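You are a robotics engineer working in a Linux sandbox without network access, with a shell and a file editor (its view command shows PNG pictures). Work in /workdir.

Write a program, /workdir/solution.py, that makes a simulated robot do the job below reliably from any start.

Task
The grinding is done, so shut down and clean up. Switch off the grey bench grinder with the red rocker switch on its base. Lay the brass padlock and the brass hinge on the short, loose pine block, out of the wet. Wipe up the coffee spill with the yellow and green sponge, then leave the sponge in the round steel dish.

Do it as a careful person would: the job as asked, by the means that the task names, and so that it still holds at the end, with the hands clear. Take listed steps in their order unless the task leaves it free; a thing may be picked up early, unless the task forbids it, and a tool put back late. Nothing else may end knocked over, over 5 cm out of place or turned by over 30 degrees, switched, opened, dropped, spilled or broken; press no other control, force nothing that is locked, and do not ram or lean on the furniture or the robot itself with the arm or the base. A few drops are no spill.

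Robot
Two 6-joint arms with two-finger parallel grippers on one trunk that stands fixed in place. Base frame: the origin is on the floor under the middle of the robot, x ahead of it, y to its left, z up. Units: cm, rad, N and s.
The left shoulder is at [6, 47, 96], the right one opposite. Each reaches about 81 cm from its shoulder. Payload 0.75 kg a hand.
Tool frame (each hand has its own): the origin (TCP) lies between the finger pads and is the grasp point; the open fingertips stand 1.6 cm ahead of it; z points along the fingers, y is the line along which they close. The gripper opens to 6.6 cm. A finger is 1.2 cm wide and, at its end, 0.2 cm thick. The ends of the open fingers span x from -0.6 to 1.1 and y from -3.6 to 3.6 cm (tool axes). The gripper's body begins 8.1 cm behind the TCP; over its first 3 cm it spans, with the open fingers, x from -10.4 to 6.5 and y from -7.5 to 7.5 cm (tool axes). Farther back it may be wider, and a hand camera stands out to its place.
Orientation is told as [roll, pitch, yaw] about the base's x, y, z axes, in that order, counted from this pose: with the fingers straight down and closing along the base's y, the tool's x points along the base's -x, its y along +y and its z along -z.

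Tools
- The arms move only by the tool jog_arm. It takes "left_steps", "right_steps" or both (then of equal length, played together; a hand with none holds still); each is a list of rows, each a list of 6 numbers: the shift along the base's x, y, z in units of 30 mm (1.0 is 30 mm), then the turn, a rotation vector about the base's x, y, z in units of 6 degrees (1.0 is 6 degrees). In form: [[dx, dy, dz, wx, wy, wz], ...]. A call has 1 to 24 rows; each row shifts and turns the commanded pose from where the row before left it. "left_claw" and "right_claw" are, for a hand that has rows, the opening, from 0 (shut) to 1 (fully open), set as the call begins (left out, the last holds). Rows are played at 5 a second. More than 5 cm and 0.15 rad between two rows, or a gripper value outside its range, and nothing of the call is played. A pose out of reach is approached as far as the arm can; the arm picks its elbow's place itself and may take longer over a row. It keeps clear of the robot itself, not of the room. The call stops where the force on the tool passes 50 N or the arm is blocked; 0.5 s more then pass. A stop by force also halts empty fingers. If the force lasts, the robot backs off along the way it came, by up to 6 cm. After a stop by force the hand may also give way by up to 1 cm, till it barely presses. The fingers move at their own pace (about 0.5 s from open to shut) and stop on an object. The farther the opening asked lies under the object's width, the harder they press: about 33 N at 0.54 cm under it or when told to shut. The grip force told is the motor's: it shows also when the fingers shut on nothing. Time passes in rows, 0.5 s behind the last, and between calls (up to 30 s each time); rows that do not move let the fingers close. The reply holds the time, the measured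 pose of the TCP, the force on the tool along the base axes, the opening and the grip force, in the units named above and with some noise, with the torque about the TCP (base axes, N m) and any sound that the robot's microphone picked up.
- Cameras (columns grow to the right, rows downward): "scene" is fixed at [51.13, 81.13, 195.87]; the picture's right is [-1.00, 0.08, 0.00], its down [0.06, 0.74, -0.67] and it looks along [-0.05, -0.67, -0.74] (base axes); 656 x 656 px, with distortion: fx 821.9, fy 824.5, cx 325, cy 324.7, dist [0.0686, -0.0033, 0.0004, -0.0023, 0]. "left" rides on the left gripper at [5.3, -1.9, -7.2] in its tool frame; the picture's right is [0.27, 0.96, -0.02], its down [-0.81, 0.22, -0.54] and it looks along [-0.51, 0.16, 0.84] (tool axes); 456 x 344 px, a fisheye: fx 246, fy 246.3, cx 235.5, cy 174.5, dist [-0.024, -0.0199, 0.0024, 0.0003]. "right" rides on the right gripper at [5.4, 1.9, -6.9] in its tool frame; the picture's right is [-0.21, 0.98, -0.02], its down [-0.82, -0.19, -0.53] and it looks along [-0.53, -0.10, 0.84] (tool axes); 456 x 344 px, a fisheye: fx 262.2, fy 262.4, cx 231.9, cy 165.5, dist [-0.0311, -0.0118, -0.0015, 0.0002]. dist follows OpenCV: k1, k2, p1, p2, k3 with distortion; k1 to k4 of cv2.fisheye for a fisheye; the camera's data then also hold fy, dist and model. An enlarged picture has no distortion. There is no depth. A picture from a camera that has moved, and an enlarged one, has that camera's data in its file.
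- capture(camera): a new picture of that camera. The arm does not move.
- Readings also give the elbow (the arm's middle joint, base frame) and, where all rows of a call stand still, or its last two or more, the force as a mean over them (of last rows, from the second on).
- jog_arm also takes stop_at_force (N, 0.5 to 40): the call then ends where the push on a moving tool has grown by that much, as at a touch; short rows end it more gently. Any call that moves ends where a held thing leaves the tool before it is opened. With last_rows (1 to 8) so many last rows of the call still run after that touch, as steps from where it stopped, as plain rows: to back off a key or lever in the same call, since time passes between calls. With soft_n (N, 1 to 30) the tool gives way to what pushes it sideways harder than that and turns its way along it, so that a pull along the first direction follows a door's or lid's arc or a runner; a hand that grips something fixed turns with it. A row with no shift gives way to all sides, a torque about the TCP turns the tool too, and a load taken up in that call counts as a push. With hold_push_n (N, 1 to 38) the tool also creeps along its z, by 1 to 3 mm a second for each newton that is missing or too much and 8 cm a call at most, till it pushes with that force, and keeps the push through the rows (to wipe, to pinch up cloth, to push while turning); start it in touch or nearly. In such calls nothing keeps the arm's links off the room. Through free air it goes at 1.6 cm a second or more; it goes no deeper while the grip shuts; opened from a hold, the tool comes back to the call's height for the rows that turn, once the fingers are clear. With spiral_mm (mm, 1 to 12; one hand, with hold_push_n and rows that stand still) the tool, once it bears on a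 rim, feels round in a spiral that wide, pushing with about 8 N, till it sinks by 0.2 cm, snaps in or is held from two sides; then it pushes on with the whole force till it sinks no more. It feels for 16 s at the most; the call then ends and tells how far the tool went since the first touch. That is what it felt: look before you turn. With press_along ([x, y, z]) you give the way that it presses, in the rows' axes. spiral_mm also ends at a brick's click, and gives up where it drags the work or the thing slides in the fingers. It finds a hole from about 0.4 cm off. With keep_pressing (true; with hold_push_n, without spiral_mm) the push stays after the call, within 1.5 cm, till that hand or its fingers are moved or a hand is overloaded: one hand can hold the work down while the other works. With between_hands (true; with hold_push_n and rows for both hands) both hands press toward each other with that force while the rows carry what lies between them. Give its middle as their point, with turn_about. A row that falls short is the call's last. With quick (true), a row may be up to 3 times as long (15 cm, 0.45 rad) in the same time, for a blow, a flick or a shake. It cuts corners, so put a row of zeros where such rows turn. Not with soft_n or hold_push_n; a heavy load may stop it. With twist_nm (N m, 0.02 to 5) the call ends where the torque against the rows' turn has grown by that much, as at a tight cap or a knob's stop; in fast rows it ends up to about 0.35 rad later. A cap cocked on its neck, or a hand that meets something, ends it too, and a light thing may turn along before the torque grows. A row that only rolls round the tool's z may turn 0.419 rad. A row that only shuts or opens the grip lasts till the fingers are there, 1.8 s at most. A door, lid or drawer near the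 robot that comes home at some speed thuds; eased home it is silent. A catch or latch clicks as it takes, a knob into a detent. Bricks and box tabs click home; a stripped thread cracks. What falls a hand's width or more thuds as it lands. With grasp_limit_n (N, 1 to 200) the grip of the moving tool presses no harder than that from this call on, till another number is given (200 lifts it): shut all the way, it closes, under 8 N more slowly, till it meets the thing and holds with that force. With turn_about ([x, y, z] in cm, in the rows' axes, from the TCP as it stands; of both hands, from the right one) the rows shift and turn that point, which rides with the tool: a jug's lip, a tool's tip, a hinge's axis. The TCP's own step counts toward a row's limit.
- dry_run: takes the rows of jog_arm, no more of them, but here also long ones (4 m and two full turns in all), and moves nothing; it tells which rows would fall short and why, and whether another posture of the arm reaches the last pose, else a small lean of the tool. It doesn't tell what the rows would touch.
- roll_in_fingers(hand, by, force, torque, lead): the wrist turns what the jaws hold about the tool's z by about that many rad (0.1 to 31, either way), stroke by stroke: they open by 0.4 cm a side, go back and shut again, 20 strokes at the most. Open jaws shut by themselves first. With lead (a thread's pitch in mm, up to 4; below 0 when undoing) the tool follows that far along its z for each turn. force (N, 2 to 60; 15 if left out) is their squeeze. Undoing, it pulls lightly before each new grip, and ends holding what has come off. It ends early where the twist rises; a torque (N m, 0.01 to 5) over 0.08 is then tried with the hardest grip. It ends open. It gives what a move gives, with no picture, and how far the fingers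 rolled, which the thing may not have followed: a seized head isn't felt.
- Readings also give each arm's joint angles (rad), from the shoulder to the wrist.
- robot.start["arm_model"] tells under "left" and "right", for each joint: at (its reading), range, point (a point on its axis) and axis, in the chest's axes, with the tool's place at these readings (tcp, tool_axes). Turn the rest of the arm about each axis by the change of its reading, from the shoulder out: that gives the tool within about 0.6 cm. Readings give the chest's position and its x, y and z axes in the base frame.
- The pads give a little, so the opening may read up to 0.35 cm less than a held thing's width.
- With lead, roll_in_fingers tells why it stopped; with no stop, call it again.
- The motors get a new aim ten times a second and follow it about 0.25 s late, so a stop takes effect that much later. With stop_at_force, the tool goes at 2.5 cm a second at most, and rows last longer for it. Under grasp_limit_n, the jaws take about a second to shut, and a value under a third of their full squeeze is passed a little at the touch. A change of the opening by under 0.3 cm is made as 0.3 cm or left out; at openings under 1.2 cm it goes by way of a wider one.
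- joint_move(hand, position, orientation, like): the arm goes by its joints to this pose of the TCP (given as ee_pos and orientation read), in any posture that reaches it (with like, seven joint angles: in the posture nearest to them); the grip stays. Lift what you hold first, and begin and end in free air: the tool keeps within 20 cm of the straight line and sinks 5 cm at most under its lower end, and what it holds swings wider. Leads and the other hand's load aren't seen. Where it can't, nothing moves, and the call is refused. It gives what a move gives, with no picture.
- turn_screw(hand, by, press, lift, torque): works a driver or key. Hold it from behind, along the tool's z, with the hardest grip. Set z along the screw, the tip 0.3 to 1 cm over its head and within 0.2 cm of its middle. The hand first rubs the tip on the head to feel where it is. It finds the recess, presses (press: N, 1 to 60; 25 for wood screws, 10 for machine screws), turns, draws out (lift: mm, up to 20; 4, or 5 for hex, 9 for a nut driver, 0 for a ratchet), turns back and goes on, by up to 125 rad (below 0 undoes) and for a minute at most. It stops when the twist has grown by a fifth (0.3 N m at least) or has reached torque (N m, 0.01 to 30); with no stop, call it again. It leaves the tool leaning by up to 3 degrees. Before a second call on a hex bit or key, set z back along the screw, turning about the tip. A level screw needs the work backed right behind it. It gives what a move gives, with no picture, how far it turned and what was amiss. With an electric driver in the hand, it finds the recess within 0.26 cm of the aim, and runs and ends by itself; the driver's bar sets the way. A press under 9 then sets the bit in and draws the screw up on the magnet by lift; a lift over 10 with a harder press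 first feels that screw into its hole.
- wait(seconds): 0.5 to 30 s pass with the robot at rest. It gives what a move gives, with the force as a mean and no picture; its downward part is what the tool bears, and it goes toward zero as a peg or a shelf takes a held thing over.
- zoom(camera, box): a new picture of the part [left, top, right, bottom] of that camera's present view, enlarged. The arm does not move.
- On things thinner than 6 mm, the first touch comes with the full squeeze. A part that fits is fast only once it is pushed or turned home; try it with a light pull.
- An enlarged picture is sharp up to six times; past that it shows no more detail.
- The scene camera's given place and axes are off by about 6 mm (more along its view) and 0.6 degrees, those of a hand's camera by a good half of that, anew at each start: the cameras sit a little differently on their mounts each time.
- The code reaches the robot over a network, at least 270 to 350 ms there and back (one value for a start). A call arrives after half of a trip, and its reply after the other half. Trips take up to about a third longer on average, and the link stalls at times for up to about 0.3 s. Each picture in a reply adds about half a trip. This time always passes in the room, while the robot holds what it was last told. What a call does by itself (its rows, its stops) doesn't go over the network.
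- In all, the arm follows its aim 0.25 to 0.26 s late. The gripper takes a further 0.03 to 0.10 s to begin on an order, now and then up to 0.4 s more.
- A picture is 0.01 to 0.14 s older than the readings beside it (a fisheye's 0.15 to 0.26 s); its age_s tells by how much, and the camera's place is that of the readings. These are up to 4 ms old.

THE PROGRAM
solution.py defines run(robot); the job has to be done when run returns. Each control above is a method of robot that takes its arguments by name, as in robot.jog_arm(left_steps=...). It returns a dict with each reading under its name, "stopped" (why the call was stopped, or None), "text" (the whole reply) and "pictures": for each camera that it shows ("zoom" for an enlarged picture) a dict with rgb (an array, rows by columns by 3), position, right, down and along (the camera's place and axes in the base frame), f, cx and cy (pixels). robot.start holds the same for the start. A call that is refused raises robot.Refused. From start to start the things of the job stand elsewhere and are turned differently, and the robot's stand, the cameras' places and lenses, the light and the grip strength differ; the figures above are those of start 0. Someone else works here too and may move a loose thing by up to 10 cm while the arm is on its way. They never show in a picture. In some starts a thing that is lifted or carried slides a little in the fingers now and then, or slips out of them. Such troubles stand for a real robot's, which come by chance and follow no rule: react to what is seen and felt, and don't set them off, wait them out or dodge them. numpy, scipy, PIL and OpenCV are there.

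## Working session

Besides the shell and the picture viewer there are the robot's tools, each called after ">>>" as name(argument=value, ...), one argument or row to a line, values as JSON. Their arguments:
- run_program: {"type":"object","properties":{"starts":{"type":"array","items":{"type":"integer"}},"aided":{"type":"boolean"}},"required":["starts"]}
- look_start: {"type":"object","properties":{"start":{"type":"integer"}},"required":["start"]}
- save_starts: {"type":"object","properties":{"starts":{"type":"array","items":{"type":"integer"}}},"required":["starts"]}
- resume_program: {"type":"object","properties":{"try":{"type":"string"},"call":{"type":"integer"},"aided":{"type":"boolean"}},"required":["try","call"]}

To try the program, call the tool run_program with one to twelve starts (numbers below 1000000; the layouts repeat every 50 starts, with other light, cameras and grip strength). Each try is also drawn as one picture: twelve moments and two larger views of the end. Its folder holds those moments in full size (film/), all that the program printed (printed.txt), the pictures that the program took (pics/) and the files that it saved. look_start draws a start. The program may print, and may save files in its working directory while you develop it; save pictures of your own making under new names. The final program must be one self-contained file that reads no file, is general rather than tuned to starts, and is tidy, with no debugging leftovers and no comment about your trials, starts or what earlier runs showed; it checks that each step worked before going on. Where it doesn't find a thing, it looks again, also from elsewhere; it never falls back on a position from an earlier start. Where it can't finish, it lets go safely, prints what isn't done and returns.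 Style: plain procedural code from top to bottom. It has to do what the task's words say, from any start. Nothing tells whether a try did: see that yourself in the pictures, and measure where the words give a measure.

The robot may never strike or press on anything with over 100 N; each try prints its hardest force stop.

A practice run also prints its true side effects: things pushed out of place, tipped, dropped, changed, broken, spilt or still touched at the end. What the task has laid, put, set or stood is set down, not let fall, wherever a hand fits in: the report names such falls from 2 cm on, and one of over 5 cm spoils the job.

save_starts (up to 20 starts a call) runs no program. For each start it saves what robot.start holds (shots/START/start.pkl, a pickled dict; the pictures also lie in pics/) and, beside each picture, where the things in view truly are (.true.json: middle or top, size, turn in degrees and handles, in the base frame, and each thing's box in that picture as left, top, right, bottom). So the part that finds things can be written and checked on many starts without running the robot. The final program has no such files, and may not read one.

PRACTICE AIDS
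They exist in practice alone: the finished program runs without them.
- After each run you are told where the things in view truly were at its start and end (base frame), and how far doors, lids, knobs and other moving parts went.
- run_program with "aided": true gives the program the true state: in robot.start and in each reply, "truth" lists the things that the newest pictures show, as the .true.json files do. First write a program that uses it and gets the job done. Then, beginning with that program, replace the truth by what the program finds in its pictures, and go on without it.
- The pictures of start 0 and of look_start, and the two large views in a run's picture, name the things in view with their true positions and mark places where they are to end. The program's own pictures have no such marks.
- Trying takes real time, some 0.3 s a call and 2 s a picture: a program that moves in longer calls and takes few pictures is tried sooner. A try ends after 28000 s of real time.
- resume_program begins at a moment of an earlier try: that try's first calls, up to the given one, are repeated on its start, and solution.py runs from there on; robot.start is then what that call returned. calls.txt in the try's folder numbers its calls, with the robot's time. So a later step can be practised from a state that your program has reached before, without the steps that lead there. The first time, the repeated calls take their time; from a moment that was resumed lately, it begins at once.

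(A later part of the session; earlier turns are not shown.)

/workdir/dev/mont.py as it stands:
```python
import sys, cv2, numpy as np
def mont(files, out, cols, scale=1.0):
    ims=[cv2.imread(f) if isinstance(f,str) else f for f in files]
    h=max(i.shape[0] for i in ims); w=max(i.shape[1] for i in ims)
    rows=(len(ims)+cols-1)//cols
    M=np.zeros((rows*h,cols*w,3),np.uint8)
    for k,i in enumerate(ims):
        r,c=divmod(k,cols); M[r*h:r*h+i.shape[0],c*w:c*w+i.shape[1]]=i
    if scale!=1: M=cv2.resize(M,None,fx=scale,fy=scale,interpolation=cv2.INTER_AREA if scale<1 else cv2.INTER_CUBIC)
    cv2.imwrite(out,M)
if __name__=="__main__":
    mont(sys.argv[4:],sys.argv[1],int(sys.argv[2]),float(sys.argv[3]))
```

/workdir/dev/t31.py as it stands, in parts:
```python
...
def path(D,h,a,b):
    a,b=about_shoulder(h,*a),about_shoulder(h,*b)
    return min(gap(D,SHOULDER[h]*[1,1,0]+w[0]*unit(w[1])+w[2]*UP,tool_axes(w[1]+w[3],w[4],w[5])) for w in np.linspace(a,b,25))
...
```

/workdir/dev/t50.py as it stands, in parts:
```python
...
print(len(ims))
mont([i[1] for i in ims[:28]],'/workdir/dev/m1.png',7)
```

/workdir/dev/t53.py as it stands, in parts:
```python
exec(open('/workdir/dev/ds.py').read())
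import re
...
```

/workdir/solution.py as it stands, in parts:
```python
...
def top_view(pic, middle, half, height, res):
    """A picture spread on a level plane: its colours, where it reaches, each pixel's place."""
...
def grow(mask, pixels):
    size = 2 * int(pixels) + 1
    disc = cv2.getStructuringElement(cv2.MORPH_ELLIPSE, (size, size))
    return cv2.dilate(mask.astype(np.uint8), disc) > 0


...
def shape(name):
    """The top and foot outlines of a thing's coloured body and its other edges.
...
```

>>> run_program(
  starts=[40,41,42,43,44,45,46,47,48,49],
)

```text
start 40: the program ran to its end; ended at 366 s after 215 calls; force stops 0; side effects: none; picture: runs/057_start40/film.png
truly, at the start (base frame, cm): bench grinder switch middle [79.5, -27.8, 88.5], turned to 7.0 degrees (shut -7.0, open 7.0); padlock middle [53.6, 35.4, 86.5], turned 112.0 degrees; pine block middle [36.9, 9.0, 87.9], turned -62.0 degrees; hinge middle [39.6, 36.5, 86.0], turned 30.0 degrees; sponge middle [52.7, -32.9, 87.3]; steel parts dish middle [59.3, -15.9, 87.9], turned 180.0 degrees; sanding block middle [58.2, 10.4, 87.2], turned 17.0 degrees; bench charger plug middle [64.5, 0.4, 86.4], turned -99.0 degrees; bench battery charger middle [67.2, 22.0, 88.2], turned -89.0 degrees; thick screw middle [64.0, 31.5, 86.0], turned 5.0 degrees; thick screw middle [56.3, 42.7, 86.0], turned -64.0 degrees; driver chuck middle [68.1, 35.5, 104.7], turned to 0.0 degrees (shut 0.0, open 360.0)
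truly, at the end (base frame, cm): bench grinder switch middle [79.5, -27.8, 88.5], turned to -7.0 degrees (shut -7.0, open 7.0); padlock middle [38.0, 5.4, 90.9], turned 118.0 degrees; pine block middle [36.5, 9.8, 87.9], turned -62.0 degrees; hinge middle [34.0, 14.7, 90.4], turned 119.0 degrees; sponge middle [60.1, -15.9, 87.7]; steel parts dish middle [60.2, -15.9, 87.9], turned 176.0 degrees
truly, parts that move: bench grinder switch turns from -7 (shut) to 7 (open) degrees: 7 at the start, -7 to 7 on the way, -7 at the end; driver chuck turns from 0 (shut) to 360 (open) degrees: 0 at the start, 0 to 0 on the way, 0 at the end; bench grinder wheels turns from 0 (shut) to 180 (open) degrees: 551271 at the start, 551271 to 1.10469e+06 on the way, 1.10469e+06 at the end; right started screw slides from 0 (shut) to 22 (open) mm: 0 at the start, 0 to 0 on the way, 0 at the end; driver trigger slides from 0 (shut) to 7 (open) mm: -0 at the start, -0 to -0 on the way, -0 at the end; driver pack gauge button slides from 0 (shut) to 2 (open) mm: -0 at the start, -0 to -0 on the way, -0 at the end; middle started screw slides from 0 (shut) to 22 (open) mm: 0 at the start, 0 to 0 on the way, 0 at the end
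All done.

start 41: the program ran to its end; ended at 391 s after 229 calls; force stops 0; side effects: none; picture: runs/057_start41/film.png
truly, at the start (base frame, cm): bench grinder switch middle [80.3, -21.0, 88.0], turned to 7.0 degrees (shut -7.0, open 7.0); padlock middle [46.1, 27.5, 85.9], turned 37.0 degrees; pine block middle [35.5, 11.7, 87.4], turned 77.0 degrees; hinge middle [31.5, 38.3, 85.5], turned -107.0 degrees; sponge middle [54.2, -30.3, 86.8]; steel parts dish middle [60.2, -6.6, 87.4], turned 33.0 degrees; sanding block middle [54.2, 14.1, 86.7], turned 13.0 degrees; bench charger plug middle [55.9, 6.3, 85.9], turned -99.0 degrees; thick screw middle [45.4, 35.7, 85.5], turned -66.0 degrees; bench battery charger middle [58.8, 25.6, 87.7], turned -78.0 degrees; thick screw middle [54.6, 33.5, 85.5], turned -21.0 degrees; driver chuck middle [59.0, 36.6, 104.2], turned to 0.0 degrees (shut 0.0, open 360.0); thick screw middle [44.9, 45.1, 85.5], turned -18.0 degrees; driver trigger middle [65.4, 38.9, 99.8], slid to -0.0 (shut 0.0, open 0.7); steel plate middle [33.2, 52.7, 85.6], turned -108.0 degrees; cordless driver middle [67.5, 39.6, 98.1], turned 110.0 degrees
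truly, at the end (base frame, cm): bench grinder switch middle [80.3, -21.0, 88.0], turned to -7.0 degrees (shut -7.0, open 7.0); padlock middle [34.4, 7.4, 90.3], turned 78.0 degrees; pine block middle [35.5, 11.7, 87.4], turned 77.0 degrees; hinge middle [36.2, 13.6, 89.9], turned -102.0 degrees; sponge middle [60.2, -6.7, 87.2]; steel parts dish middle [60.2, -6.6, 87.4], turned 36.0 degrees
truly, parts that move: bench grinder switch turns from -7 (shut) to 7 (open) degrees: 7 at the start, -7 to 7 on the way, -7 at the end; driver chuck turns from 0 (shut) to 360 (open) degrees: 0 at the start, 0 to 0 on the way, 0 at the end; driver trigger slides from 0 (shut) to 7 (open) mm: -0 at the start, -0 to -0 on the way, -0 at the end; bench grinder wheels turns from 0 (shut) to 180 (open) degrees: 547326 at the start, 547326 to 1.38948e+06 on the way, 1.38948e+06 at the end; right started screw slides from 0 (shut) to 22 (open) mm: 0 at the start, 0 to 0 on the way, 0 at the end; driver pack gauge button slides from 0 (shut) to 2 (open) mm: -0 at the start, -0 to -0 on the way, -0 at the end; middle started screw slides from 0 (shut) to 22 (open) mm: 0 at the start, 0 to 0 on the way, 0 at the end; left started screw slides from 0 (shut) to 22 (open) mm: 0 at the start, 0 to 0 on the way, 0 at the end
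All done.

start 42: the program ran to its end; ended at 407 s after 235 calls; force stops 0; side effects: none; picture: runs/057_start42/film.png
truly, at the start (base frame, cm): bench grinder switch middle [78.9, -15.0, 88.1], turned to 7.0 degrees (shut -7.0, open 7.0); padlock middle [35.2, 36.8, 86.1], turned -27.0 degrees; pine block middle [30.7, 21.1, 87.5], turned 85.0 degrees; hinge middle [44.4, 30.8, 85.7], turned 20.0 degrees; sponge middle [49.3, -16.3, 87.0]; steel parts dish middle [62.1, -1.5, 87.6], turned -61.0 degrees; sanding block middle [48.1, 19.3, 86.8], turned 52.0 degrees; measuring jug middle [68.6, -60.3, 96.6], turned -8.0 degrees; bench charger plug middle [57.4, 12.1, 86.0], turned -86.0 degrees; thick screw middle [47.5, 40.1, 85.6], turned 19.0 degrees; bench battery charger middle [57.5, 31.7, 87.8], turned -78.0 degrees; thick screw middle [43.2, 43.5, 85.6], turned -33.0 degrees; cordless driver middle [57.9, 46.4, 98.3], turned 26.0 degrees
truly, at the end (base frame, cm): bench grinder switch middle [78.9, -15.0, 88.2], turned to -7.0 degrees (shut -7.0, open 7.0); padlock middle [29.6, 17.1, 90.5], turned 83.0 degrees; pine block middle [30.7, 21.7, 87.5], turned 85.0 degrees; hinge middle [31.5, 26.6, 90.1], turned 84.0 degrees; sponge middle [61.0, -1.5, 87.4]; steel parts dish middle [60.7, -1.5, 87.6], turned -48.0 degrees
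truly, parts that move: bench grinder switch turns from -7 (shut) to 7 (open) degrees: 7 at the start, -7 to 7 on the way, -7 at the end; bench grinder wheels turns from 0 (shut) to 180 (open) degrees: 637035 at the start, 637035 to 1.65124e+06 on the way, 1.65124e+06 at the end; driver chuck turns from 0 (shut) to 360 (open) degrees: 0 at the start, 0 to 0 on the way, 0 at the end; right started screw slides from 0 (shut) to 22 (open) mm: 0 at the start, 0 to 0 on the way, 0 at the end; driver trigger slides from 0 (shut) to 7 (open) mm: -0 at the start, -0 to -0 on the way, -0 at the end; driver pack gauge button slides from 0 (shut) to 2 (open) mm: -0 at the start, -0 to -0 on the way, -0 at the end
All done.

start 43: the program ran to its end; ended at 438 s after 253 calls; force stops 0; side effects: none; picture: runs/057_start43/film.png
truly, at the start (base frame, cm): bench grinder switch middle [76.5, -34.7, 89.1], turned to 7.0 degrees (shut -7.0, open 7.0); padlock middle [48.1, 17.9, 87.1], turned -106.0 degrees; pine block middle [37.6, 4.6, 88.6], turned 87.0 degrees; hinge middle [36.5, 18.6, 86.7], turned 89.0 degrees; sponge middle [39.4, -40.8, 88.0]; steel parts dish middle [55.0, -32.3, 88.6], turned 27.0 degrees; sanding block middle [52.2, 4.5, 87.9], turned -49.0 degrees; bench charger plug middle [57.2, -3.4, 87.1], turned -93.0 degrees; bench battery charger middle [62.7, 14.8, 88.9], turned -87.0 degrees; thick screw middle [59.9, 25.4, 86.7], turned -15.0 degrees
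truly, at the end (base frame, cm): bench grinder switch middle [76.5, -34.7, 89.2], turned to -7.0 degrees (shut -7.0, open 7.0); padlock middle [38.2, -0.1, 91.5], turned -92.0 degrees; pine block middle [37.6, 4.6, 88.6], turned 87.0 degrees; hinge middle [37.7, 9.3, 91.1], turned 88.0 degrees; sponge middle [53.1, -31.5, 88.4]; steel parts dish middle [53.3, -31.5, 88.6], turned 42.0 degrees
truly, parts that move: bench grinder switch turns from -7 (shut) to 7 (open) degrees: 7 at the start, -7 to 7 on the way, -7 at the end; bench grinder wheels turns from 0 (shut) to 180 (open) degrees: 544238 at the start, 544238 to 1.46418e+06 on the way, 1.46418e+06 at the end; driver chuck turns from 0 (shut) to 360 (open) degrees: 0 at the start, 0 to 0 on the way, 0 at the end; driver trigger slides from 0 (shut) to 7 (open) mm: -0 at the start, -0 to -0 on the way, -0 at the end; right started screw slides from 0 (shut) to 22 (open) mm: 0 at the start, 0 to 0 on the way, 0 at the end
All done.

start 44: the program ran to its end; ended at 343 s after 199 calls; force stops 0; side effects: none; picture: runs/057_start44/film.png
truly, at the start (base frame, cm): bench grinder switch middle [76.8, -27.2, 89.0], turned to 7.0 degrees (shut -7.0, open 7.0); padlock middle [46.3, 20.0, 87.0], turned 169.0 degrees; pine block middle [35.6, 5.4, 88.4], turned -124.0 degrees; hinge middle [40.0, 28.8, 86.6], turned -100.0 degrees; sponge middle [48.4, -26.6, 87.8]; steel parts dish middle [64.6, -11.7, 88.4], turned 106.0 degrees; sanding block middle [56.5, 10.3, 87.7], turned -3.0 degrees; bench charger plug middle [58.5, 2.2, 86.9], turned -93.0 degrees; thick screw middle [52.4, 30.7, 86.5], turned -3.0 degrees; thick screw middle [48.0, 35.4, 86.5], turned -16.0 degrees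; bench battery charger middle [60.8, 21.6, 88.7], turned -85.0 degrees; measuring jug middle [70.7, -64.4, 97.4], turned -62.0 degrees
truly, at the end (base frame, cm): bench grinder switch middle [76.8, -27.2, 89.0], turned to -7.0 degrees (shut -7.0, open 7.0); padlock middle [32.7, 2.0, 91.4], turned 56.0 degrees; pine block middle [35.6, 5.4, 88.4], turned -124.0 degrees; hinge middle [37.2, 7.5, 91.0], turned -125.0 degrees; sponge middle [64.3, -11.8, 88.2]; steel parts dish middle [64.1, -11.9, 88.4], turned 108.0 degrees
truly, parts that move: bench grinder switch turns from -7 (shut) to 7 (open) degrees: 7 at the start, -7 to 7 on the way, -7 at the end; bench grinder wheels turns from 0 (shut) to 180 (open) degrees: 625543 at the start, 625543 to 1.17907e+06 on the way, 1.17907e+06 at the end; driver chuck turns from 0 (shut) to 360 (open) degrees: 0 at the start, 0 to 0 on the way, 0 at the end; driver trigger slides from 0 (shut) to 7 (open) mm: -0 at the start, -0 to -0 on the way, -0 at the end; driver pack gauge button slides from 0 (shut) to 2 (open) mm: -0 at the start, -0 to -0 on the way, -0 at the end; right started screw slides from 0 (shut) to 22 (open) mm: 0 at the start, 0 to 0 on the way, 0 at the end
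All done.

start 45: the program ran to its end; ended at 399 s after 231 calls; force stops 1, the hardest at 50 N; side effects: none; picture: runs/057_start45/film.png
truly, at the start (base frame, cm): bench grinder switch middle [77.6, -26.4, 89.3], turned to 7.0 degrees (shut -7.0, open 7.0); padlock middle [46.4, 22.8, 87.3], turned 148.0 degrees; pine block middle [30.8, 7.2, 88.7], turned -94.0 degrees; hinge middle [42.9, 32.2, 86.8], turned -78.0 degrees; sponge middle [40.6, -35.4, 88.1]; steel parts dish middle [58.6, -12.2, 88.7], turned -98.0 degrees; sanding block middle [57.5, 12.6, 88.0], turned -4.0 degrees; bench charger plug middle [58.1, 6.5, 87.2], turned -102.0 degrees; measuring jug middle [59.4, -63.5, 97.8], turned -59.0 degrees; thick screw middle [52.2, 35.0, 86.8], turned 63.0 degrees; bench battery charger middle [62.8, 22.8, 89.0], turned -86.0 degrees
truly, at the end (base frame, cm): bench grinder switch middle [77.6, -26.4, 89.3], turned to -7.0 degrees (shut -7.0, open 7.0); padlock middle [31.2, 3.0, 91.7], turned 86.0 degrees; pine block middle [30.8, 7.5, 88.7], turned -94.0 degrees; hinge middle [32.5, 9.0, 91.2], turned -94.0 degrees; sponge middle [58.6, -12.9, 88.5]; steel parts dish middle [58.5, -12.8, 88.7], turned -97.0 degrees
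truly, parts that move: bench grinder switch turns from -7 (shut) to 7 (open) degrees: 7 at the start, -7 to 7 on the way, -7 at the end; bench grinder wheels turns from 0 (shut) to 180 (open) degrees: 600330 at the start, 600330 to 1.11395e+06 on the way, 1.11395e+06 at the end; driver chuck turns from 0 (shut) to 360 (open) degrees: 0 at the start, 0 to 0 on the way, 0 at the end; driver trigger slides from 0 (shut) to 7 (open) mm: -0 at the start, -0 to -0 on the way, -0 at the end; right started screw slides from 0 (shut) to 22 (open) mm: 0 at the start, 0 to 0 on the way, 0 at the end; middle started screw slides from 0 (shut) to 22 (open) mm: 0 at the start, 0 to 0 on the way, 0 at the end
All done.

start 46: the program ran to its end; ended at 371 s after 211 calls; force stops 0; side effects: none; picture: runs/057_start46/film.png
truly, at the start (base frame, cm): bench grinder switch middle [76.5, -29.2, 88.3], turned to 7.0 degrees (shut -7.0, open 7.0); padlock middle [46.8, 20.3, 86.2], turned 17.0 degrees; pine block middle [34.0, 8.0, 87.7], turned -20.0 degrees; hinge middle [39.3, 34.7, 85.9], turned 24.0 degrees; sponge middle [36.9, -41.7, 87.1]; steel parts dish middle [60.5, -15.4, 87.7], turned -30.0 degrees; sanding block middle [56.0, 8.1, 87.0], turned -2.0 degrees; bench battery charger middle [60.2, 19.5, 88.0], turned -84.0 degrees; measuring jug middle [61.3, -68.1, 96.8], turned -9.0 degrees; bench charger plug middle [58.7, -2.9, 86.2], turned -90.0 degrees; thick screw middle [48.9, 35.3, 85.8], turned -72.0 degrees; thick screw middle [54.2, 32.5, 85.8], turned 35.0 degrees; driver chuck middle [58.4, 37.2, 104.5], turned to 0.0 degrees (shut 0.0, open 360.0); driver trigger middle [64.5, 34.1, 100.1], slid to -0.0 (shut 0.0, open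 0.7); thick screw middle [50.0, 41.7, 85.8], turned -44.0 degrees; cordless driver middle [66.4, 33.0, 98.5], turned 62.0 degrees
truly, at the end (base frame, cm): bench grinder switch middle [76.5, -29.2, 88.3], turned to -7.0 degrees (shut -7.0, open 7.0); padlock middle [38.4, 6.6, 90.6], turned -21.0 degrees; pine block middle [34.0, 8.0, 87.7], turned -20.0 degrees; hinge middle [32.4, 8.6, 90.3], turned -21.0 degrees; sponge middle [60.8, -15.5, 87.5]; steel parts dish middle [60.5, -15.4, 87.7], turned -30.0 degrees
truly, parts that move: bench grinder switch turns from -7 (shut) to 7 (open) degrees: 7 at the start, -7 to 7 on the way, -7 at the end; driver chuck turns from 0 (shut) to 360 (open) degrees: 0 at the start, 0 to 0 on the way, 0 at the end; driver trigger slides from 0 (shut) to 7 (open) mm: -0 at the start, -0 to -0 on the way, -0 at the end; bench grinder wheels turns from 0 (shut) to 180 (open) degrees: 690202 at the start, 690202 to 1.27469e+06 on the way, 1.27469e+06 at the end; driver pack gauge button slides from 0 (shut) to 2 (open) mm: -0 at the start, -0 to -0 on the way, -0 at the end; right started screw slides from 0 (shut) to 22 (open) mm: 0 at the start, 0 to 0 on the way, 0 at the end; middle started screw slides from 0 (shut) to 22 (open) mm: 0 at the start, 0 to 0 on the way, 0 at the end
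All done.

start 47: the program ran to its end; ended at 408 s after 233 calls; force stops 0; side effects: none; picture: runs/057_start47/film.png
truly, at the start (base frame, cm): bench grinder switch middle [87.1, -38.6, 89.7], turned to 7.0 degrees (shut -7.0, open 7.0); padlock middle [47.4, 7.1, 87.7], turned -157.0 degrees; pine block middle [44.0, -14.0, 89.1], turned 94.0 degrees; hinge middle [37.1, 7.4, 87.3], turned -60.0 degrees; sponge middle [62.4, -51.7, 88.6]; steel parts dish middle [72.6, -29.1, 89.2], turned -142.0 degrees; thick screw middle [48.6, 17.6, 87.3], turned -20.0 degrees; thick screw middle [54.9, 13.5, 87.3], turned 44.0 degrees; steel plate middle [38.2, 28.5, 87.3], turned -111.0 degrees; sanding block middle [61.2, -4.8, 88.4], turned 6.0 degrees; bench charger plug middle [61.3, -10.3, 87.6], turned -88.0 degrees; bench battery charger middle [63.7, 7.1, 89.4], turned -76.0 degrees; thick screw middle [54.9, 28.1, 87.3], turned -23.0 degrees
truly, at the end (base frame, cm): bench grinder switch middle [87.1, -38.6, 89.7], turned to -7.0 degrees (shut -7.0, open 7.0); padlock middle [44.6, -18.5, 92.1], turned -145.0 degrees; pine block middle [44.0, -14.0, 89.1], turned 94.0 degrees; hinge middle [43.9, -11.6, 91.7], turned -85.0 degrees; sponge middle [72.6, -28.4, 89.0]; steel parts dish middle [72.4, -28.4, 89.2], turned -140.0 degrees; steel plate middle [38.2, 28.5, 87.3], turned -111.0 degrees
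truly, parts that move: bench grinder switch turns from -7 (shut) to 7 (open) degrees: 7 at the start, -7 to 7 on the way, -7 at the end; bench grinder wheels turns from 0 (shut) to 180 (open) degrees: 578546 at the start, 578546 to 1.33466e+06 on the way, 1.33466e+06 at the end; right started screw slides from 0 (shut) to 22 (open) mm: 0 at the start, 0 to 0 on the way, 0 at the end; driver chuck turns from 0 (shut) to 360 (open) degrees: 0 at the start, 0 to 0 on the way, 0 at the end; driver trigger slides from 0 (shut) to 7 (open) mm: -0 at the start, -0 to -0 on the way, -0 at the end; driver pack gauge button slides from 0 (shut) to 2 (open) mm: -0 at the start, -0 to -0 on the way, -0 at the end
All done.

start 48: the program ran to its end; ended at 351 s after 202 calls; force stops 1, the hardest at 50 N; side effects: none; picture: runs/057_start48/film.png
truly, at the start (base frame, cm): bench grinder switch middle [78.4, -30.4, 89.0], turned to 7.0 degrees (shut -7.0, open 7.0); padlock middle [38.5, 18.0, 87.0], turned 94.0 degrees; pine block middle [39.7, 6.9, 88.4], turned 146.0 degrees; hinge middle [41.2, 34.0, 86.6], turned -88.0 degrees; sponge middle [36.7, -38.6, 87.9]; steel parts dish middle [63.4, -12.6, 88.5], turned -109.0 degrees; sanding block middle [58.4, 8.3, 87.7], turned -5.0 degrees; measuring jug middle [60.4, -70.9, 97.5], turned -90.0 degrees; thick screw middle [54.2, 29.5, 86.6], turned 30.0 degrees; bench charger plug middle [64.1, -2.1, 86.9], turned -98.0 degrees; bench battery charger middle [65.7, 19.3, 88.7], turned -88.0 degrees; thick screw middle [61.5, 32.6, 86.6], turned -98.0 degrees; thick screw middle [56.9, 40.3, 86.6], turned -77.0 degrees
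truly, at the end (base frame, cm): bench grinder switch middle [78.4, -30.4, 89.0], turned to -7.0 degrees (shut -7.0, open 7.0); padlock middle [43.0, 3.8, 91.4], turned 146.0 degrees; pine block middle [39.7, 6.9, 88.4], turned 146.0 degrees; hinge middle [35.5, 9.6, 91.0], turned 147.0 degrees; sponge middle [63.7, -12.6, 88.3]; steel parts dish middle [63.4, -12.6, 88.5], turned -109.0 degrees
truly, parts that move: bench grinder switch turns from -7 (shut) to 7 (open) degrees: 7 at the start, -7 to 7 on the way, -7 at the end; bench grinder wheels turns from 0 (shut) to 180 (open) degrees: 639951 at the start, 639951 to 1.21574e+06 on the way, 1.21574e+06 at the end; driver chuck turns from 0 (shut) to 360 (open) degrees: 0 at the start, 0 to 0 on the way, 0 at the end; right started screw slides from 0 (shut) to 22 (open) mm: 0 at the start, 0 to 0 on the way, 0 at the end; driver pack gauge button slides from 0 (shut) to 2 (open) mm: -0 at the start, -0 to -0 on the way, -0 at the end; driver trigger slides from 0 (shut) to 7 (open) mm: -0 at the start, -0 to -0 on the way, -0 at the end
All done.

start 49: the program ran to its end; ended at 397 s after 235 calls; force stops 0; side effects: none; picture: runs/057_start49/film.png
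truly, at the start (base frame, cm): bench grinder switch middle [78.3, -30.3, 88.1], turned to 7.0 degrees (shut -7.0, open 7.0); padlock middle [49.5, 18.4, 86.0], turned 167.0 degrees; pine block middle [37.3, 5.9, 87.5], turned 78.0 degrees; hinge middle [37.0, 31.7, 85.7], turned -109.0 degrees; sponge middle [45.6, -36.3, 86.9]; steel parts dish middle [63.9, -17.2, 87.5], turned 125.0 degrees; measuring jug middle [61.1, -69.4, 96.6], turned -26.0 degrees; sanding block middle [57.4, 8.2, 86.8], turned -15.0 degrees; thick screw middle [54.3, 27.2, 85.6], turned -15.0 degrees; driver chuck middle [61.0, 30.3, 104.3], turned to 0.0 degrees (shut 0.0, open 360.0); thick screw middle [52.8, 32.3, 85.6], turned 4.0 degrees; bench charger plug middle [62.6, -2.5, 86.0], turned -100.0 degrees; bench battery charger middle [63.2, 18.8, 87.8], turned -86.0 degrees
truly, at the end (base frame, cm): bench grinder switch middle [78.3, -30.3, 88.1], turned to -7.0 degrees (shut -7.0, open 7.0); padlock middle [36.1, 0.9, 90.4], turned 78.0 degrees; pine block middle [37.6, 5.1, 87.5], turned 79.0 degrees; hinge middle [38.2, 8.4, 90.1], turned -102.0 degrees; sponge middle [64.1, -17.2, 87.3]; steel parts dish middle [63.9, -17.2, 87.5], turned 125.0 degrees
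truly, parts that move: bench grinder switch turns from -7 (shut) to 7 (open) degrees: 7 at the start, -7 to 7 on the way, -7 at the end; driver chuck turns from 0 (shut) to 360 (open) degrees: 0 at the start, 0 to 0 on the way, 0 at the end; bench grinder wheels turns from 0 (shut) to 180 (open) degrees: 624857 at the start, 624857 to 1.25378e+06 on the way, 1.25378e+06 at the end; driver trigger slides from 0 (shut) to 7 (open) mm: -0 at the start, -0 to -0 on the way, -0 at the end; right started screw slides from 0 (shut) to 22 (open) mm: 0 at the start, 0 to 0 on the way, 0 at the end; middle started screw slides from 0 (shut) to 22 (open) mm: 0 at the start, 0 to 0 on the way, 0 at the end
All done.
```

```bash
cd /workdir && ls runs/057_start45 runs/057_start45/film; head -30 runs/057_start45/calls.txt | cut -c1-160; for s in 40 41 42 43 44 45 46 47 48 49; do echo -n "$s: "; ls runs/057_start$s/pics/*.png | sed 's/.*_//; s/\(.\).*/\1/' | tr -d '\n' | sed 's/zzzz/ Z /g'; echo; done; grep -h -i "stop" runs/057_start4[58]/calls.txt; cat $(ls runs/057_start45/pics/*.json | sed -n 9p) | head -c 700
```

```text
runs/057_start45:
calls.txt
film
film.png
pics
printed.txt
solution.py

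runs/057_start45/film:
00_0s.png
01_38s.png
02_54s.png
03_76s.png
04_98s.png
05_117s.png
06_153s.png
07_180s.png
08_227s.png
09_288s.png
10_338s.png
11_399s.png
1 3.7 s jog_arm
2 8.6 s jog_arm
3 9.0 s zoom
4 9.7 s zoom
5 10.2 s zoom
6 10.8 s zoom
7 26.6 s jog_arm
8 27.0 s capture
9 29.0 s jog_arm
10 29.4 s capture
11 31.7 s jog_arm
12 33.8 s jog_arm
13 34.1 s capture
14 36.1 s jog_arm
15 36.5 s capture
16 38.0 s jog_arm
17 39.4 s jog_arm
18 40.6 s jog_arm
19 41.9 s jog_arm
20 43.2 s jog_arm
21 44.4 s jog_arm
22 46.4 s jog_arm
23 48.3 s jog_arm
24 53.8 s jog_arm
25 60.2 s jog_arm
26 61.2 s jog_arm
27 61.6 s capture
28 64.3 s jog_arm
29 65.8 s jog_arm
30 66.3 s capture
40: lrs Z rrrrlllll Z  Z lllll Z  Z rrrrrrr Z rr Z rrrrrr Z r
41: lrs Z rrrrr Z lllll Z  Z lllll Z  Z rrrrrrr Z rr Z rr Z r
42: lrs Z rrrrr Z lllll Z  Z lllll Z  Z rrrrrrr Z rr Z rr Z r
43: lrs Z rrrrr Z lll Z lllll Z  Z lllll Z  Z rrrrrrrr Z rr Z rr Z r
44: lrs Z rrrrlllll Z  Z lllll Z  Z rrrrrrrr Z rr Z rr Z r
45: lrs Z rrrrlllll Z  Z lllll Z  Z rrrrrrrrrrrrr Z rr Z rrrr Z r
46: lrs Z rrrrlllll Z  Z lllll Z  Z rrrrrrrr Z rr Z rr Z r
47: lrs Z rrrrr Z lllll Z  Z rrrrr Z  Z rrrrrrrr Z rr Z rr Z r
48: lrs Z rrrrlllll Z  Z lllll Z  Z rrrrrrr Z rr Z rr Z r
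49: lrs Z rrrrlllll Z  Z lllllll Z lllll Z  Z rrrrrrr Z rr Z rr Z r
{"position": [57.51, -30.83, 96.85], "right": [0.0415, 0.9715, 0.2334], "down": [0.3043, -0.2348, 0.9232], "along": [0.9516, 0.0327, -0.3053], "f": 257.8, "cx": 230.4, "cy": 170.8, "fy": 258.0, "dist": [-0.0297, -0.026, -0.002, -0.0013], "model": "fisheye", "age_s": 0.243}
```

View /workdir/runs/057_start45/film.png

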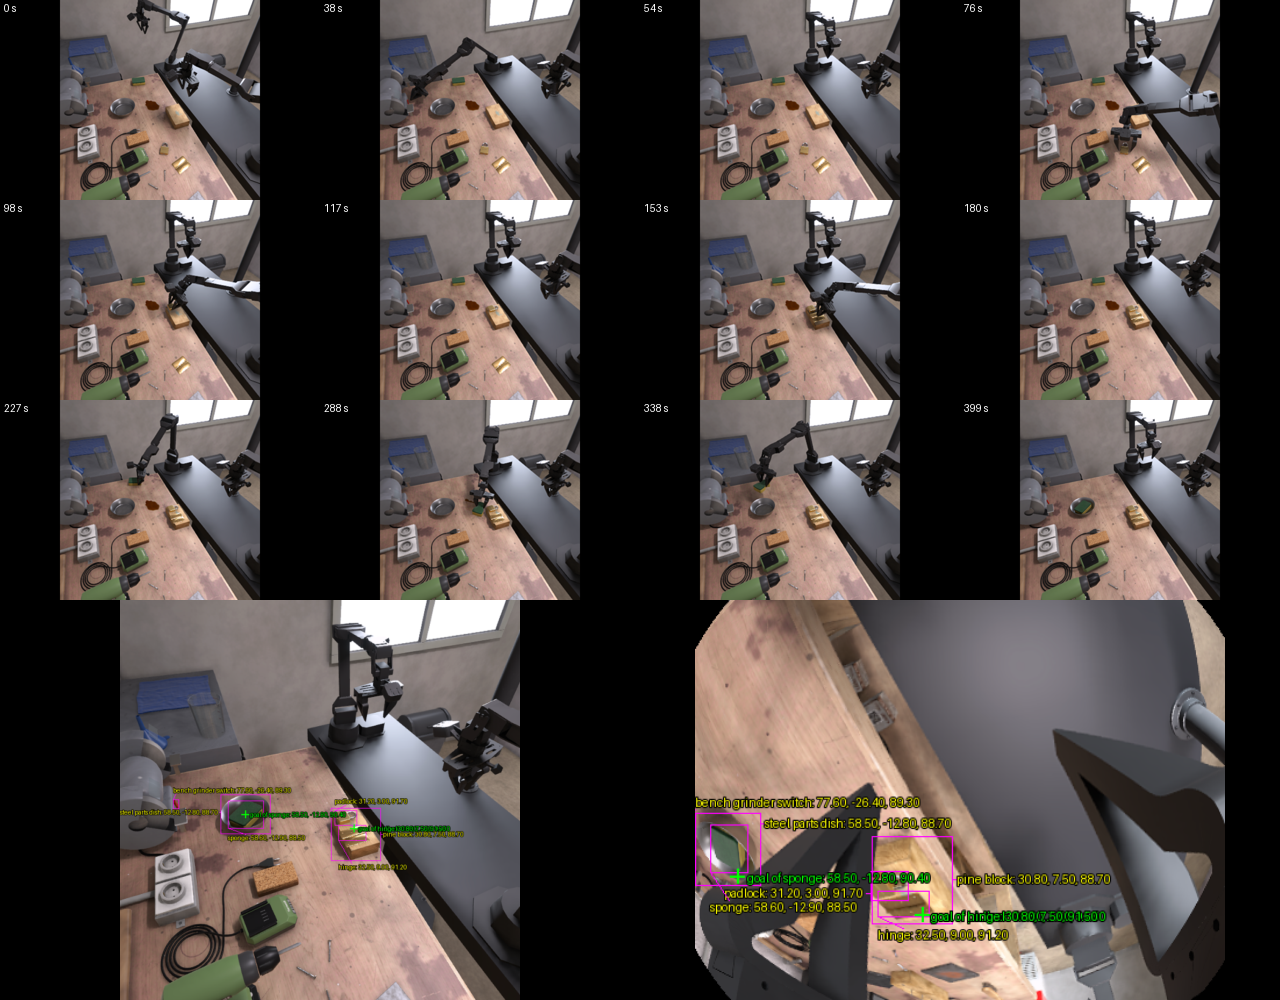

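```bash
cd /workdir && cat > dev/t56.py <<'E'
import sys,glob,json,cv2,numpy as np; sys.path.insert(0,'/workdir/dev')
from mont import mont
exec(open('/workdir/solution.py').read())
def load(f):
    p=json.load(open(f[:-4]+'.json')); p['rgb']=cv2.imread(f); p['usable']=np.ones(p['rgb'].shape[:2],np.uint8); p['position']=np.array(p['position']); return p
def view(fs,mid):
    out=None
    for f in fs:
        rgb,sh,_=top_view(load(f),mid,(24,33),0,5)
        out=rgb if out is None else np.where(~grow(~sh,1)[...,None],rgb,out)
    return np.ascontiguousarray(out.transpose(1,0,2)[::-1,::-1])
M=[]
for s,mid in zip(range(40,50),[(47,-10),(46,-6),(46,3),(46,-14),(48,-8),(45,-12),(47,-12),(57,-27),(48,-12),(49,-12)]):
    z=sorted(glob.glob('runs/057_start%d/pics/*zoom*.png'%s))
    for t,fs in(('before',z[:4]),('after',z[-4:])):
        m=view(fs,mid); cv2.putText(m,'%d %s'%(s,t),(3,14),0,0.5,(0,255,255),1); M.append(m)
mont(M,'/workdir/dev/m1.png',4)
M=[]
for s,n in((43,5),(49,10)):
    for f in sorted(glob.glob('runs/057_start%d/pics/*left.png'%s))[1:n+1]:
        m=cv2.resize(cv2.imread(f),None,fx=.6,fy=.6,interpolation=cv2.INTER_AREA); cv2.putText(m,'%d %s'%(s,f.split('/')[-1][:3]),(3,14),0,0.5,(0,255,255),1); M.append(m)
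mont(M,'/workdir/dev/m2.png',5)
E
python3 dev/t56.py && echo ok; for s in 43 49; do echo -n "$s: "; awk '{printf "%s", substr($4,1,1)}' runs/057_start$s/calls.txt; echo; done
```

```text
ok
43: jjzzzzjcjcjcjcjjjjjjjjcjjjjjjjjjjjjjjjjjjjjjjjjzzzzjcjcjjcjjjjjjjjjjjzzzzjcjcjjjcjjjjjjjjjcjczzzzjjjjjjjjjjjjjjzzzzjcjcjjjcjjjjjjjjjjcjczzzzjjjjjjjjjjjjjjzzzzjcjjcjcjjcjjjjjjjjjcjcjcjjjjjcjjjjjjjjjjjjjjjjjjjjjjjjjjjjjzzzzjcjczzzzjjjjjjjjjjjjcjcjjzzzzjcj
49: jjjzzzzjcjcjjcjcjjjjjjjjjjjjjjjjjcjcjjcjjjjjjjjjjcjczzzzjjjjjjjjjjjjzzzzjcjcjcjcjcjjcjjjjjjjjjcjjjzzzzjcjcjjjcjjjjjjjjjjcjczzzzjjjjjjjjjjjjjjzzzzjcjjcjcjjcjjjjjjjjjcjcjjjjjcjjjjjjjjjjjjjjjjjjjjjjjjjjzzzzjcjczzzzjjjjjjjjjjjcjcjjjzzzzjcj
```

View /workdir/dev/m1.png

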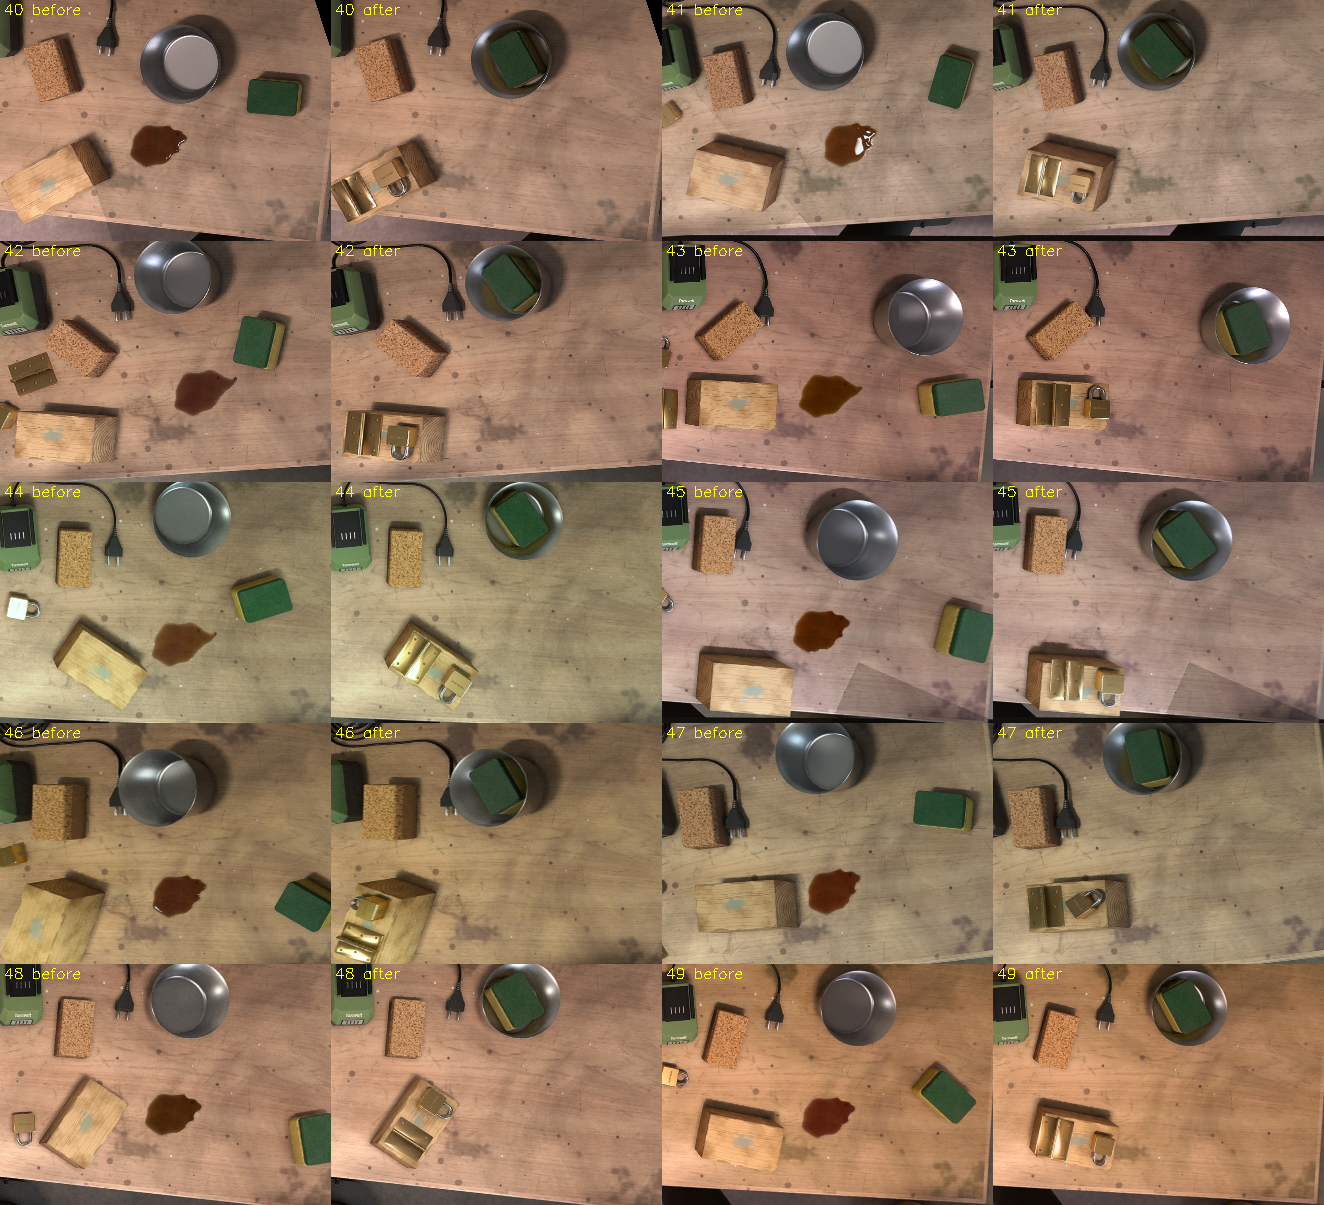

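View /workdir/dev/m2.png

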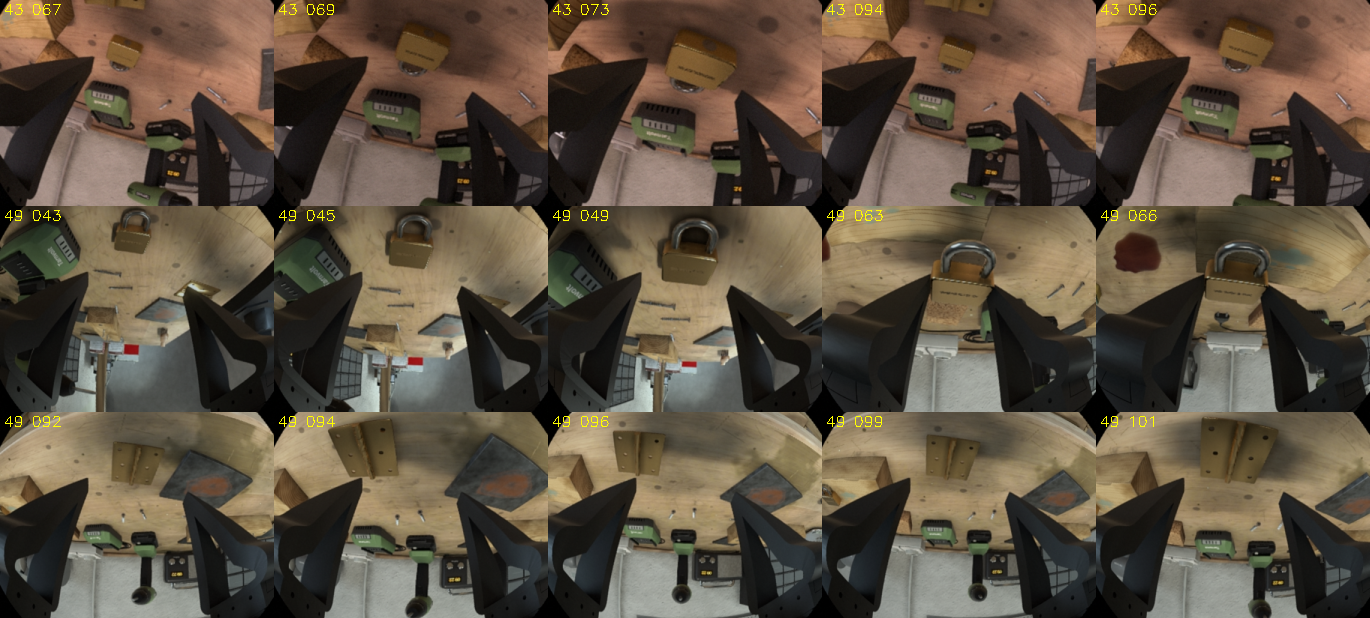

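```bash
cd /workdir && cmp solution.py runs/057_start45/solution.py && cp solution.py dev/final_057.py && echo saved; sed -n 58,71p runs/057_start43/calls.txt | tr '\n' ';'; echo; sed -n 85,100p runs/057_start49/calls.txt | tr '\n' ';'; echo; sed -n 10,30p runs/057_start48/calls.txt | tr '\n' ';'; echo; python3 - <<'E'
import sys,glob,cv2; sys.path.insert(0,'/workdir/dev')
from mont import mont
F=sorted(glob.glob('runs/057_start49/pics/*left.png'))[11:14]+sorted(glob.glob('runs/057_start45/pics/*right.png'))[6:18]
M=[]
for f in F:
    m=cv2.resize(cv2.imread(f),None,fx=.55,fy=.55,interpolation=cv2.INTER_AREA); cv2.putText(m,f[14:16]+' '+f.split('/')[-1][:3],(3,14),0,0.5,(0,255,255),1); M.append(m)
mont(M,'/workdir/dev/m3.png',5)
E
cat > solution.py <<'E'
def run(robot):
    r=robot.start
    print('PROBE',r['time_s'],r['left_ee_pos'],r['left_finger_gap'],r['right_ee_pos'],[l for l in r['text'].split('\n') if not l.startswith(('time_s','left_','right_','chest','right joints','left joints'))])
E
```

```text
saved
58 106.9 s capture;59 108.6 s jog_arm;60 110.1 s jog_arm;61 111.4 s jog_arm;62 112.7 s jog_arm;63 114.0 s jog_arm;64 115.2 s jog_arm;65 116.5 s jog_arm;66 118.2 s jog_arm;67 120.9 s jog_arm;68 122.5 s jog_arm;69 126.9 s jog_arm;70 127.3 s zoom;71 127.9 s zoom;
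85 147.8 s capture;86 149.5 s jog_arm;87 150.7 s jog_arm;88 151.9 s jog_arm;89 153.1 s jog_arm;90 154.3 s jog_arm;91 155.5 s jog_arm;92 157.1 s jog_arm;93 159.3 s jog_arm;94 160.7 s jog_arm;95 161.0 s capture;96 163.5 s jog_arm;97 165.1 s jog_arm;98 169.0 s jog_arm;99 169.3 s zoom;100 169.8 s zoom;
10 30.1 s capture;11 32.4 s jog_arm;12 32.7 s capture;13 34.9 s jog_arm;14 37.2 s jog_arm;15 37.5 s capture;16 39.4 s jog_arm;17 39.8 s capture;18 41.3 s jog_arm;19 42.5 s jog_arm;20 43.8 s jog_arm;21 45.0 s jog_arm;22 46.2 s jog_arm;23 47.5 s jog_arm;24 48.6 s jog_arm;25 50.3 s jog_arm;26 51.9 s jog_arm;27 53.8 s jog_arm;28 59.6 s jog_arm;29 64.6 s jog_arm;30 65.0 s capture;
```

View /workdir/dev/m3.png

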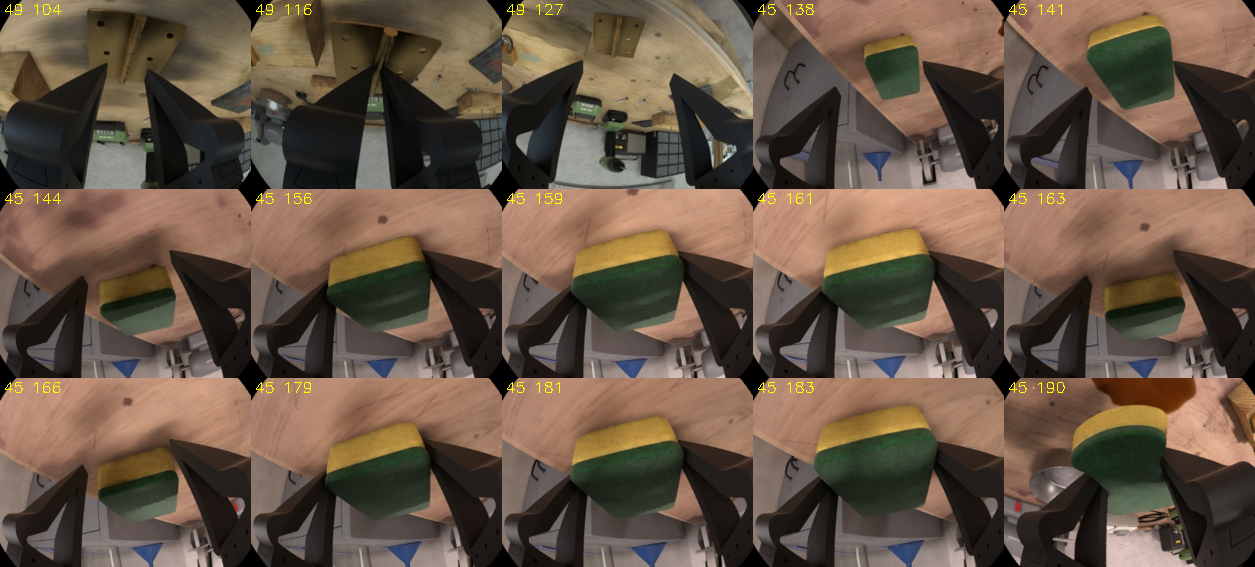

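>>> resume_program(
  try="057_start43",
  call=67,
)

```text
start 43: the program ran to its end; ended at 121 s after 0 calls; force stops 0; side effects: sponge was laid on the spill, not wiped over it; picture: runs/058_start43/film.png
truly, at the start (base frame, cm): bench grinder switch middle [76.5, -34.7, 89.1], turned to 7.0 degrees (shut -7.0, open 7.0); padlock middle [48.1, 17.9, 87.1], turned -106.0 degrees; pine block middle [37.6, 4.6, 88.6], turned 87.0 degrees; hinge middle [36.5, 18.6, 86.7], turned 89.0 degrees; sponge middle [39.4, -40.8, 88.0]; steel parts dish middle [55.0, -32.3, 88.6], turned 27.0 degrees; sanding block middle [52.2, 4.5, 87.9], turned -49.0 degrees; bench charger plug middle [57.2, -3.4, 87.1], turned -93.0 degrees; bench battery charger middle [62.7, 14.8, 88.9], turned -87.0 degrees; thick screw middle [59.9, 25.4, 86.7], turned -15.0 degrees
truly, at the end (base frame, cm): bench grinder switch middle [76.5, -34.7, 89.2], turned to -7.0 degrees (shut -7.0, open 7.0); padlock middle [47.7, 17.6, 87.1], turned -99.0 degrees; pine block middle [37.6, 4.6, 88.6], turned 87.0 degrees; hinge middle [36.5, 18.6, 86.7], turned 89.0 degrees; sponge middle [39.4, -40.8, 88.0]; steel parts dish middle [53.3, -31.5, 88.6], turned 42.0 degrees; sanding block middle [52.2, 4.5, 87.9], turned -49.0 degrees; thick screw middle [59.9, 25.4, 86.7], turned -15.0 degrees; bench battery charger middle [62.7, 14.8, 88.9], turned -87.0 degrees; bench charger plug middle [57.2, -3.4, 87.1], turned -93.0 degrees; steel plate middle [43.0, 42.3, 86.8], turned -144.0 degrees; driver chuck middle [64.9, 34.3, 105.4], turned to 0.0 degrees (shut 0.0, open 360.0); driver trigger middle [70.2, 30.0, 101.0], slid to -0.0 (shut 0.0, open 0.7); cordless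 driver middle [71.9, 28.6, 99.3], turned 51.0 degrees; driver battery pack middle [71.7, 28.9, 88.4], turned 51.0 degrees; bench charger cord middle [78.3, 11.9, 86.7]
truly, parts that move: bench grinder switch turns from -7 (shut) to 7 (open) degrees: 7 at the start, -7 to 7 on the way, -7 at the end; bench grinder wheels turns from 0 (shut) to 180 (open) degrees: 544238 at the start, 544238 to 1.41329e+06 on the way, 1.41329e+06 at the end; driver chuck turns from 0 (shut) to 360 (open) degrees: 0 at the start, 0 to 0 on the way, 0 at the end; driver trigger slides from 0 (shut) to 7 (open) mm: -0 at the start, -0 to -0 on the way, -0 at the end
PROBE 120.9 [46.5, 18.29, 95.75] 0.0 [9.63, -24.78, 111.74] ['stopped in row 6 (left hand): the held thing left the tool; the commanded pose is now the measured one']
```

>>> resume_program(
  try="057_start49",
  call=94,
)

```text
start 49: the program ran to its end; ended at 161 s after 0 calls; force stops 0; side effects: butt hinge is still touched; butt hinge/leaf is still touched; sponge was laid on the spill, not wiped over it; picture: runs/059_start49/film.png
truly, at the start (base frame, cm): bench grinder switch middle [78.3, -30.3, 88.1], turned to 7.0 degrees (shut -7.0, open 7.0); padlock middle [49.5, 18.4, 86.0], turned 167.0 degrees; pine block middle [37.3, 5.9, 87.5], turned 78.0 degrees; hinge middle [37.0, 31.7, 85.7], turned -109.0 degrees; sponge middle [45.6, -36.3, 86.9]; steel parts dish middle [63.9, -17.2, 87.5], turned 125.0 degrees; measuring jug middle [61.1, -69.4, 96.6], turned -26.0 degrees; sanding block middle [57.4, 8.2, 86.8], turned -15.0 degrees; thick screw middle [54.3, 27.2, 85.6], turned -15.0 degrees; driver chuck middle [61.0, 30.3, 104.3], turned to 0.0 degrees (shut 0.0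, open 360.0); thick screw middle [52.8, 32.3, 85.6], turned 4.0 degrees; bench charger plug middle [62.6, -2.5, 86.0], turned -100.0 degrees; bench battery charger middle [63.2, 18.8, 87.8], turned -86.0 degrees
truly, at the end (base frame, cm): bench grinder switch middle [78.3, -30.3, 88.1], turned to -7.0 degrees (shut -7.0, open 7.0); padlock middle [36.0, 1.3, 90.4], turned 78.0 degrees; pine block middle [37.3, 5.9, 87.5], turned 78.0 degrees; hinge middle [37.4, 19.3, 93.9], turned -101.0 degrees; sponge middle [45.6, -36.3, 86.9]; steel parts dish middle [63.9, -17.2, 87.5], turned 125.0 degrees; thick screw middle [54.3, 27.2, 85.6], turned -15.0 degrees; thick screw middle [52.8, 32.3, 85.6], turned 4.0 degrees; sanding block middle [57.4, 8.2, 86.8], turned -15.0 degrees; steel plate middle [42.8, 44.7, 85.7], turned -114.0 degrees; driver chuck middle [61.0, 30.3, 104.3], turned to 0.0 degrees (shut 0.0, open 360.0); bench battery charger middle [63.2, 18.8, 87.8], turned -86.0 degrees; thick screw middle [55.1, 43.3, 85.6], turned -94.0 degrees; driver trigger middle [67.8, 30.6, 99.9], slid to -0.0 (shut 0.0, open 0.7); cordless driver middle [70.0, 30.7, 98.3], turned 93.0 degrees; driver battery pack middle [69.6, 30.7, 87.3], turned 93.0 degrees
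truly, parts that move: bench grinder switch turns from -7 (shut) to 7 (open) degrees: 7 at the start, -7 to 7 on the way, -7 at the end; driver chuck turns from 0 (shut) to 360 (open) degrees: 0 at the start, 0 to 0 on the way, 0 at the end; bench grinder wheels turns from 0 (shut) to 180 (open) degrees: 624857 at the start, 624857 to 1.09931e+06 on the way, 1.09931e+06 at the end; driver trigger slides from 0 (shut) to 7 (open) mm: -0 at the start, -0 to -0 on the way, -0 at the end; right started screw slides from 0 (shut) to 22 (open) mm: 0 at the start, 0 to 0 on the way, 0 at the end
PROBE 160.7 [36.87, 20.99, 95.62] 0.61 [7.74, -22.65, 111.44] []
```

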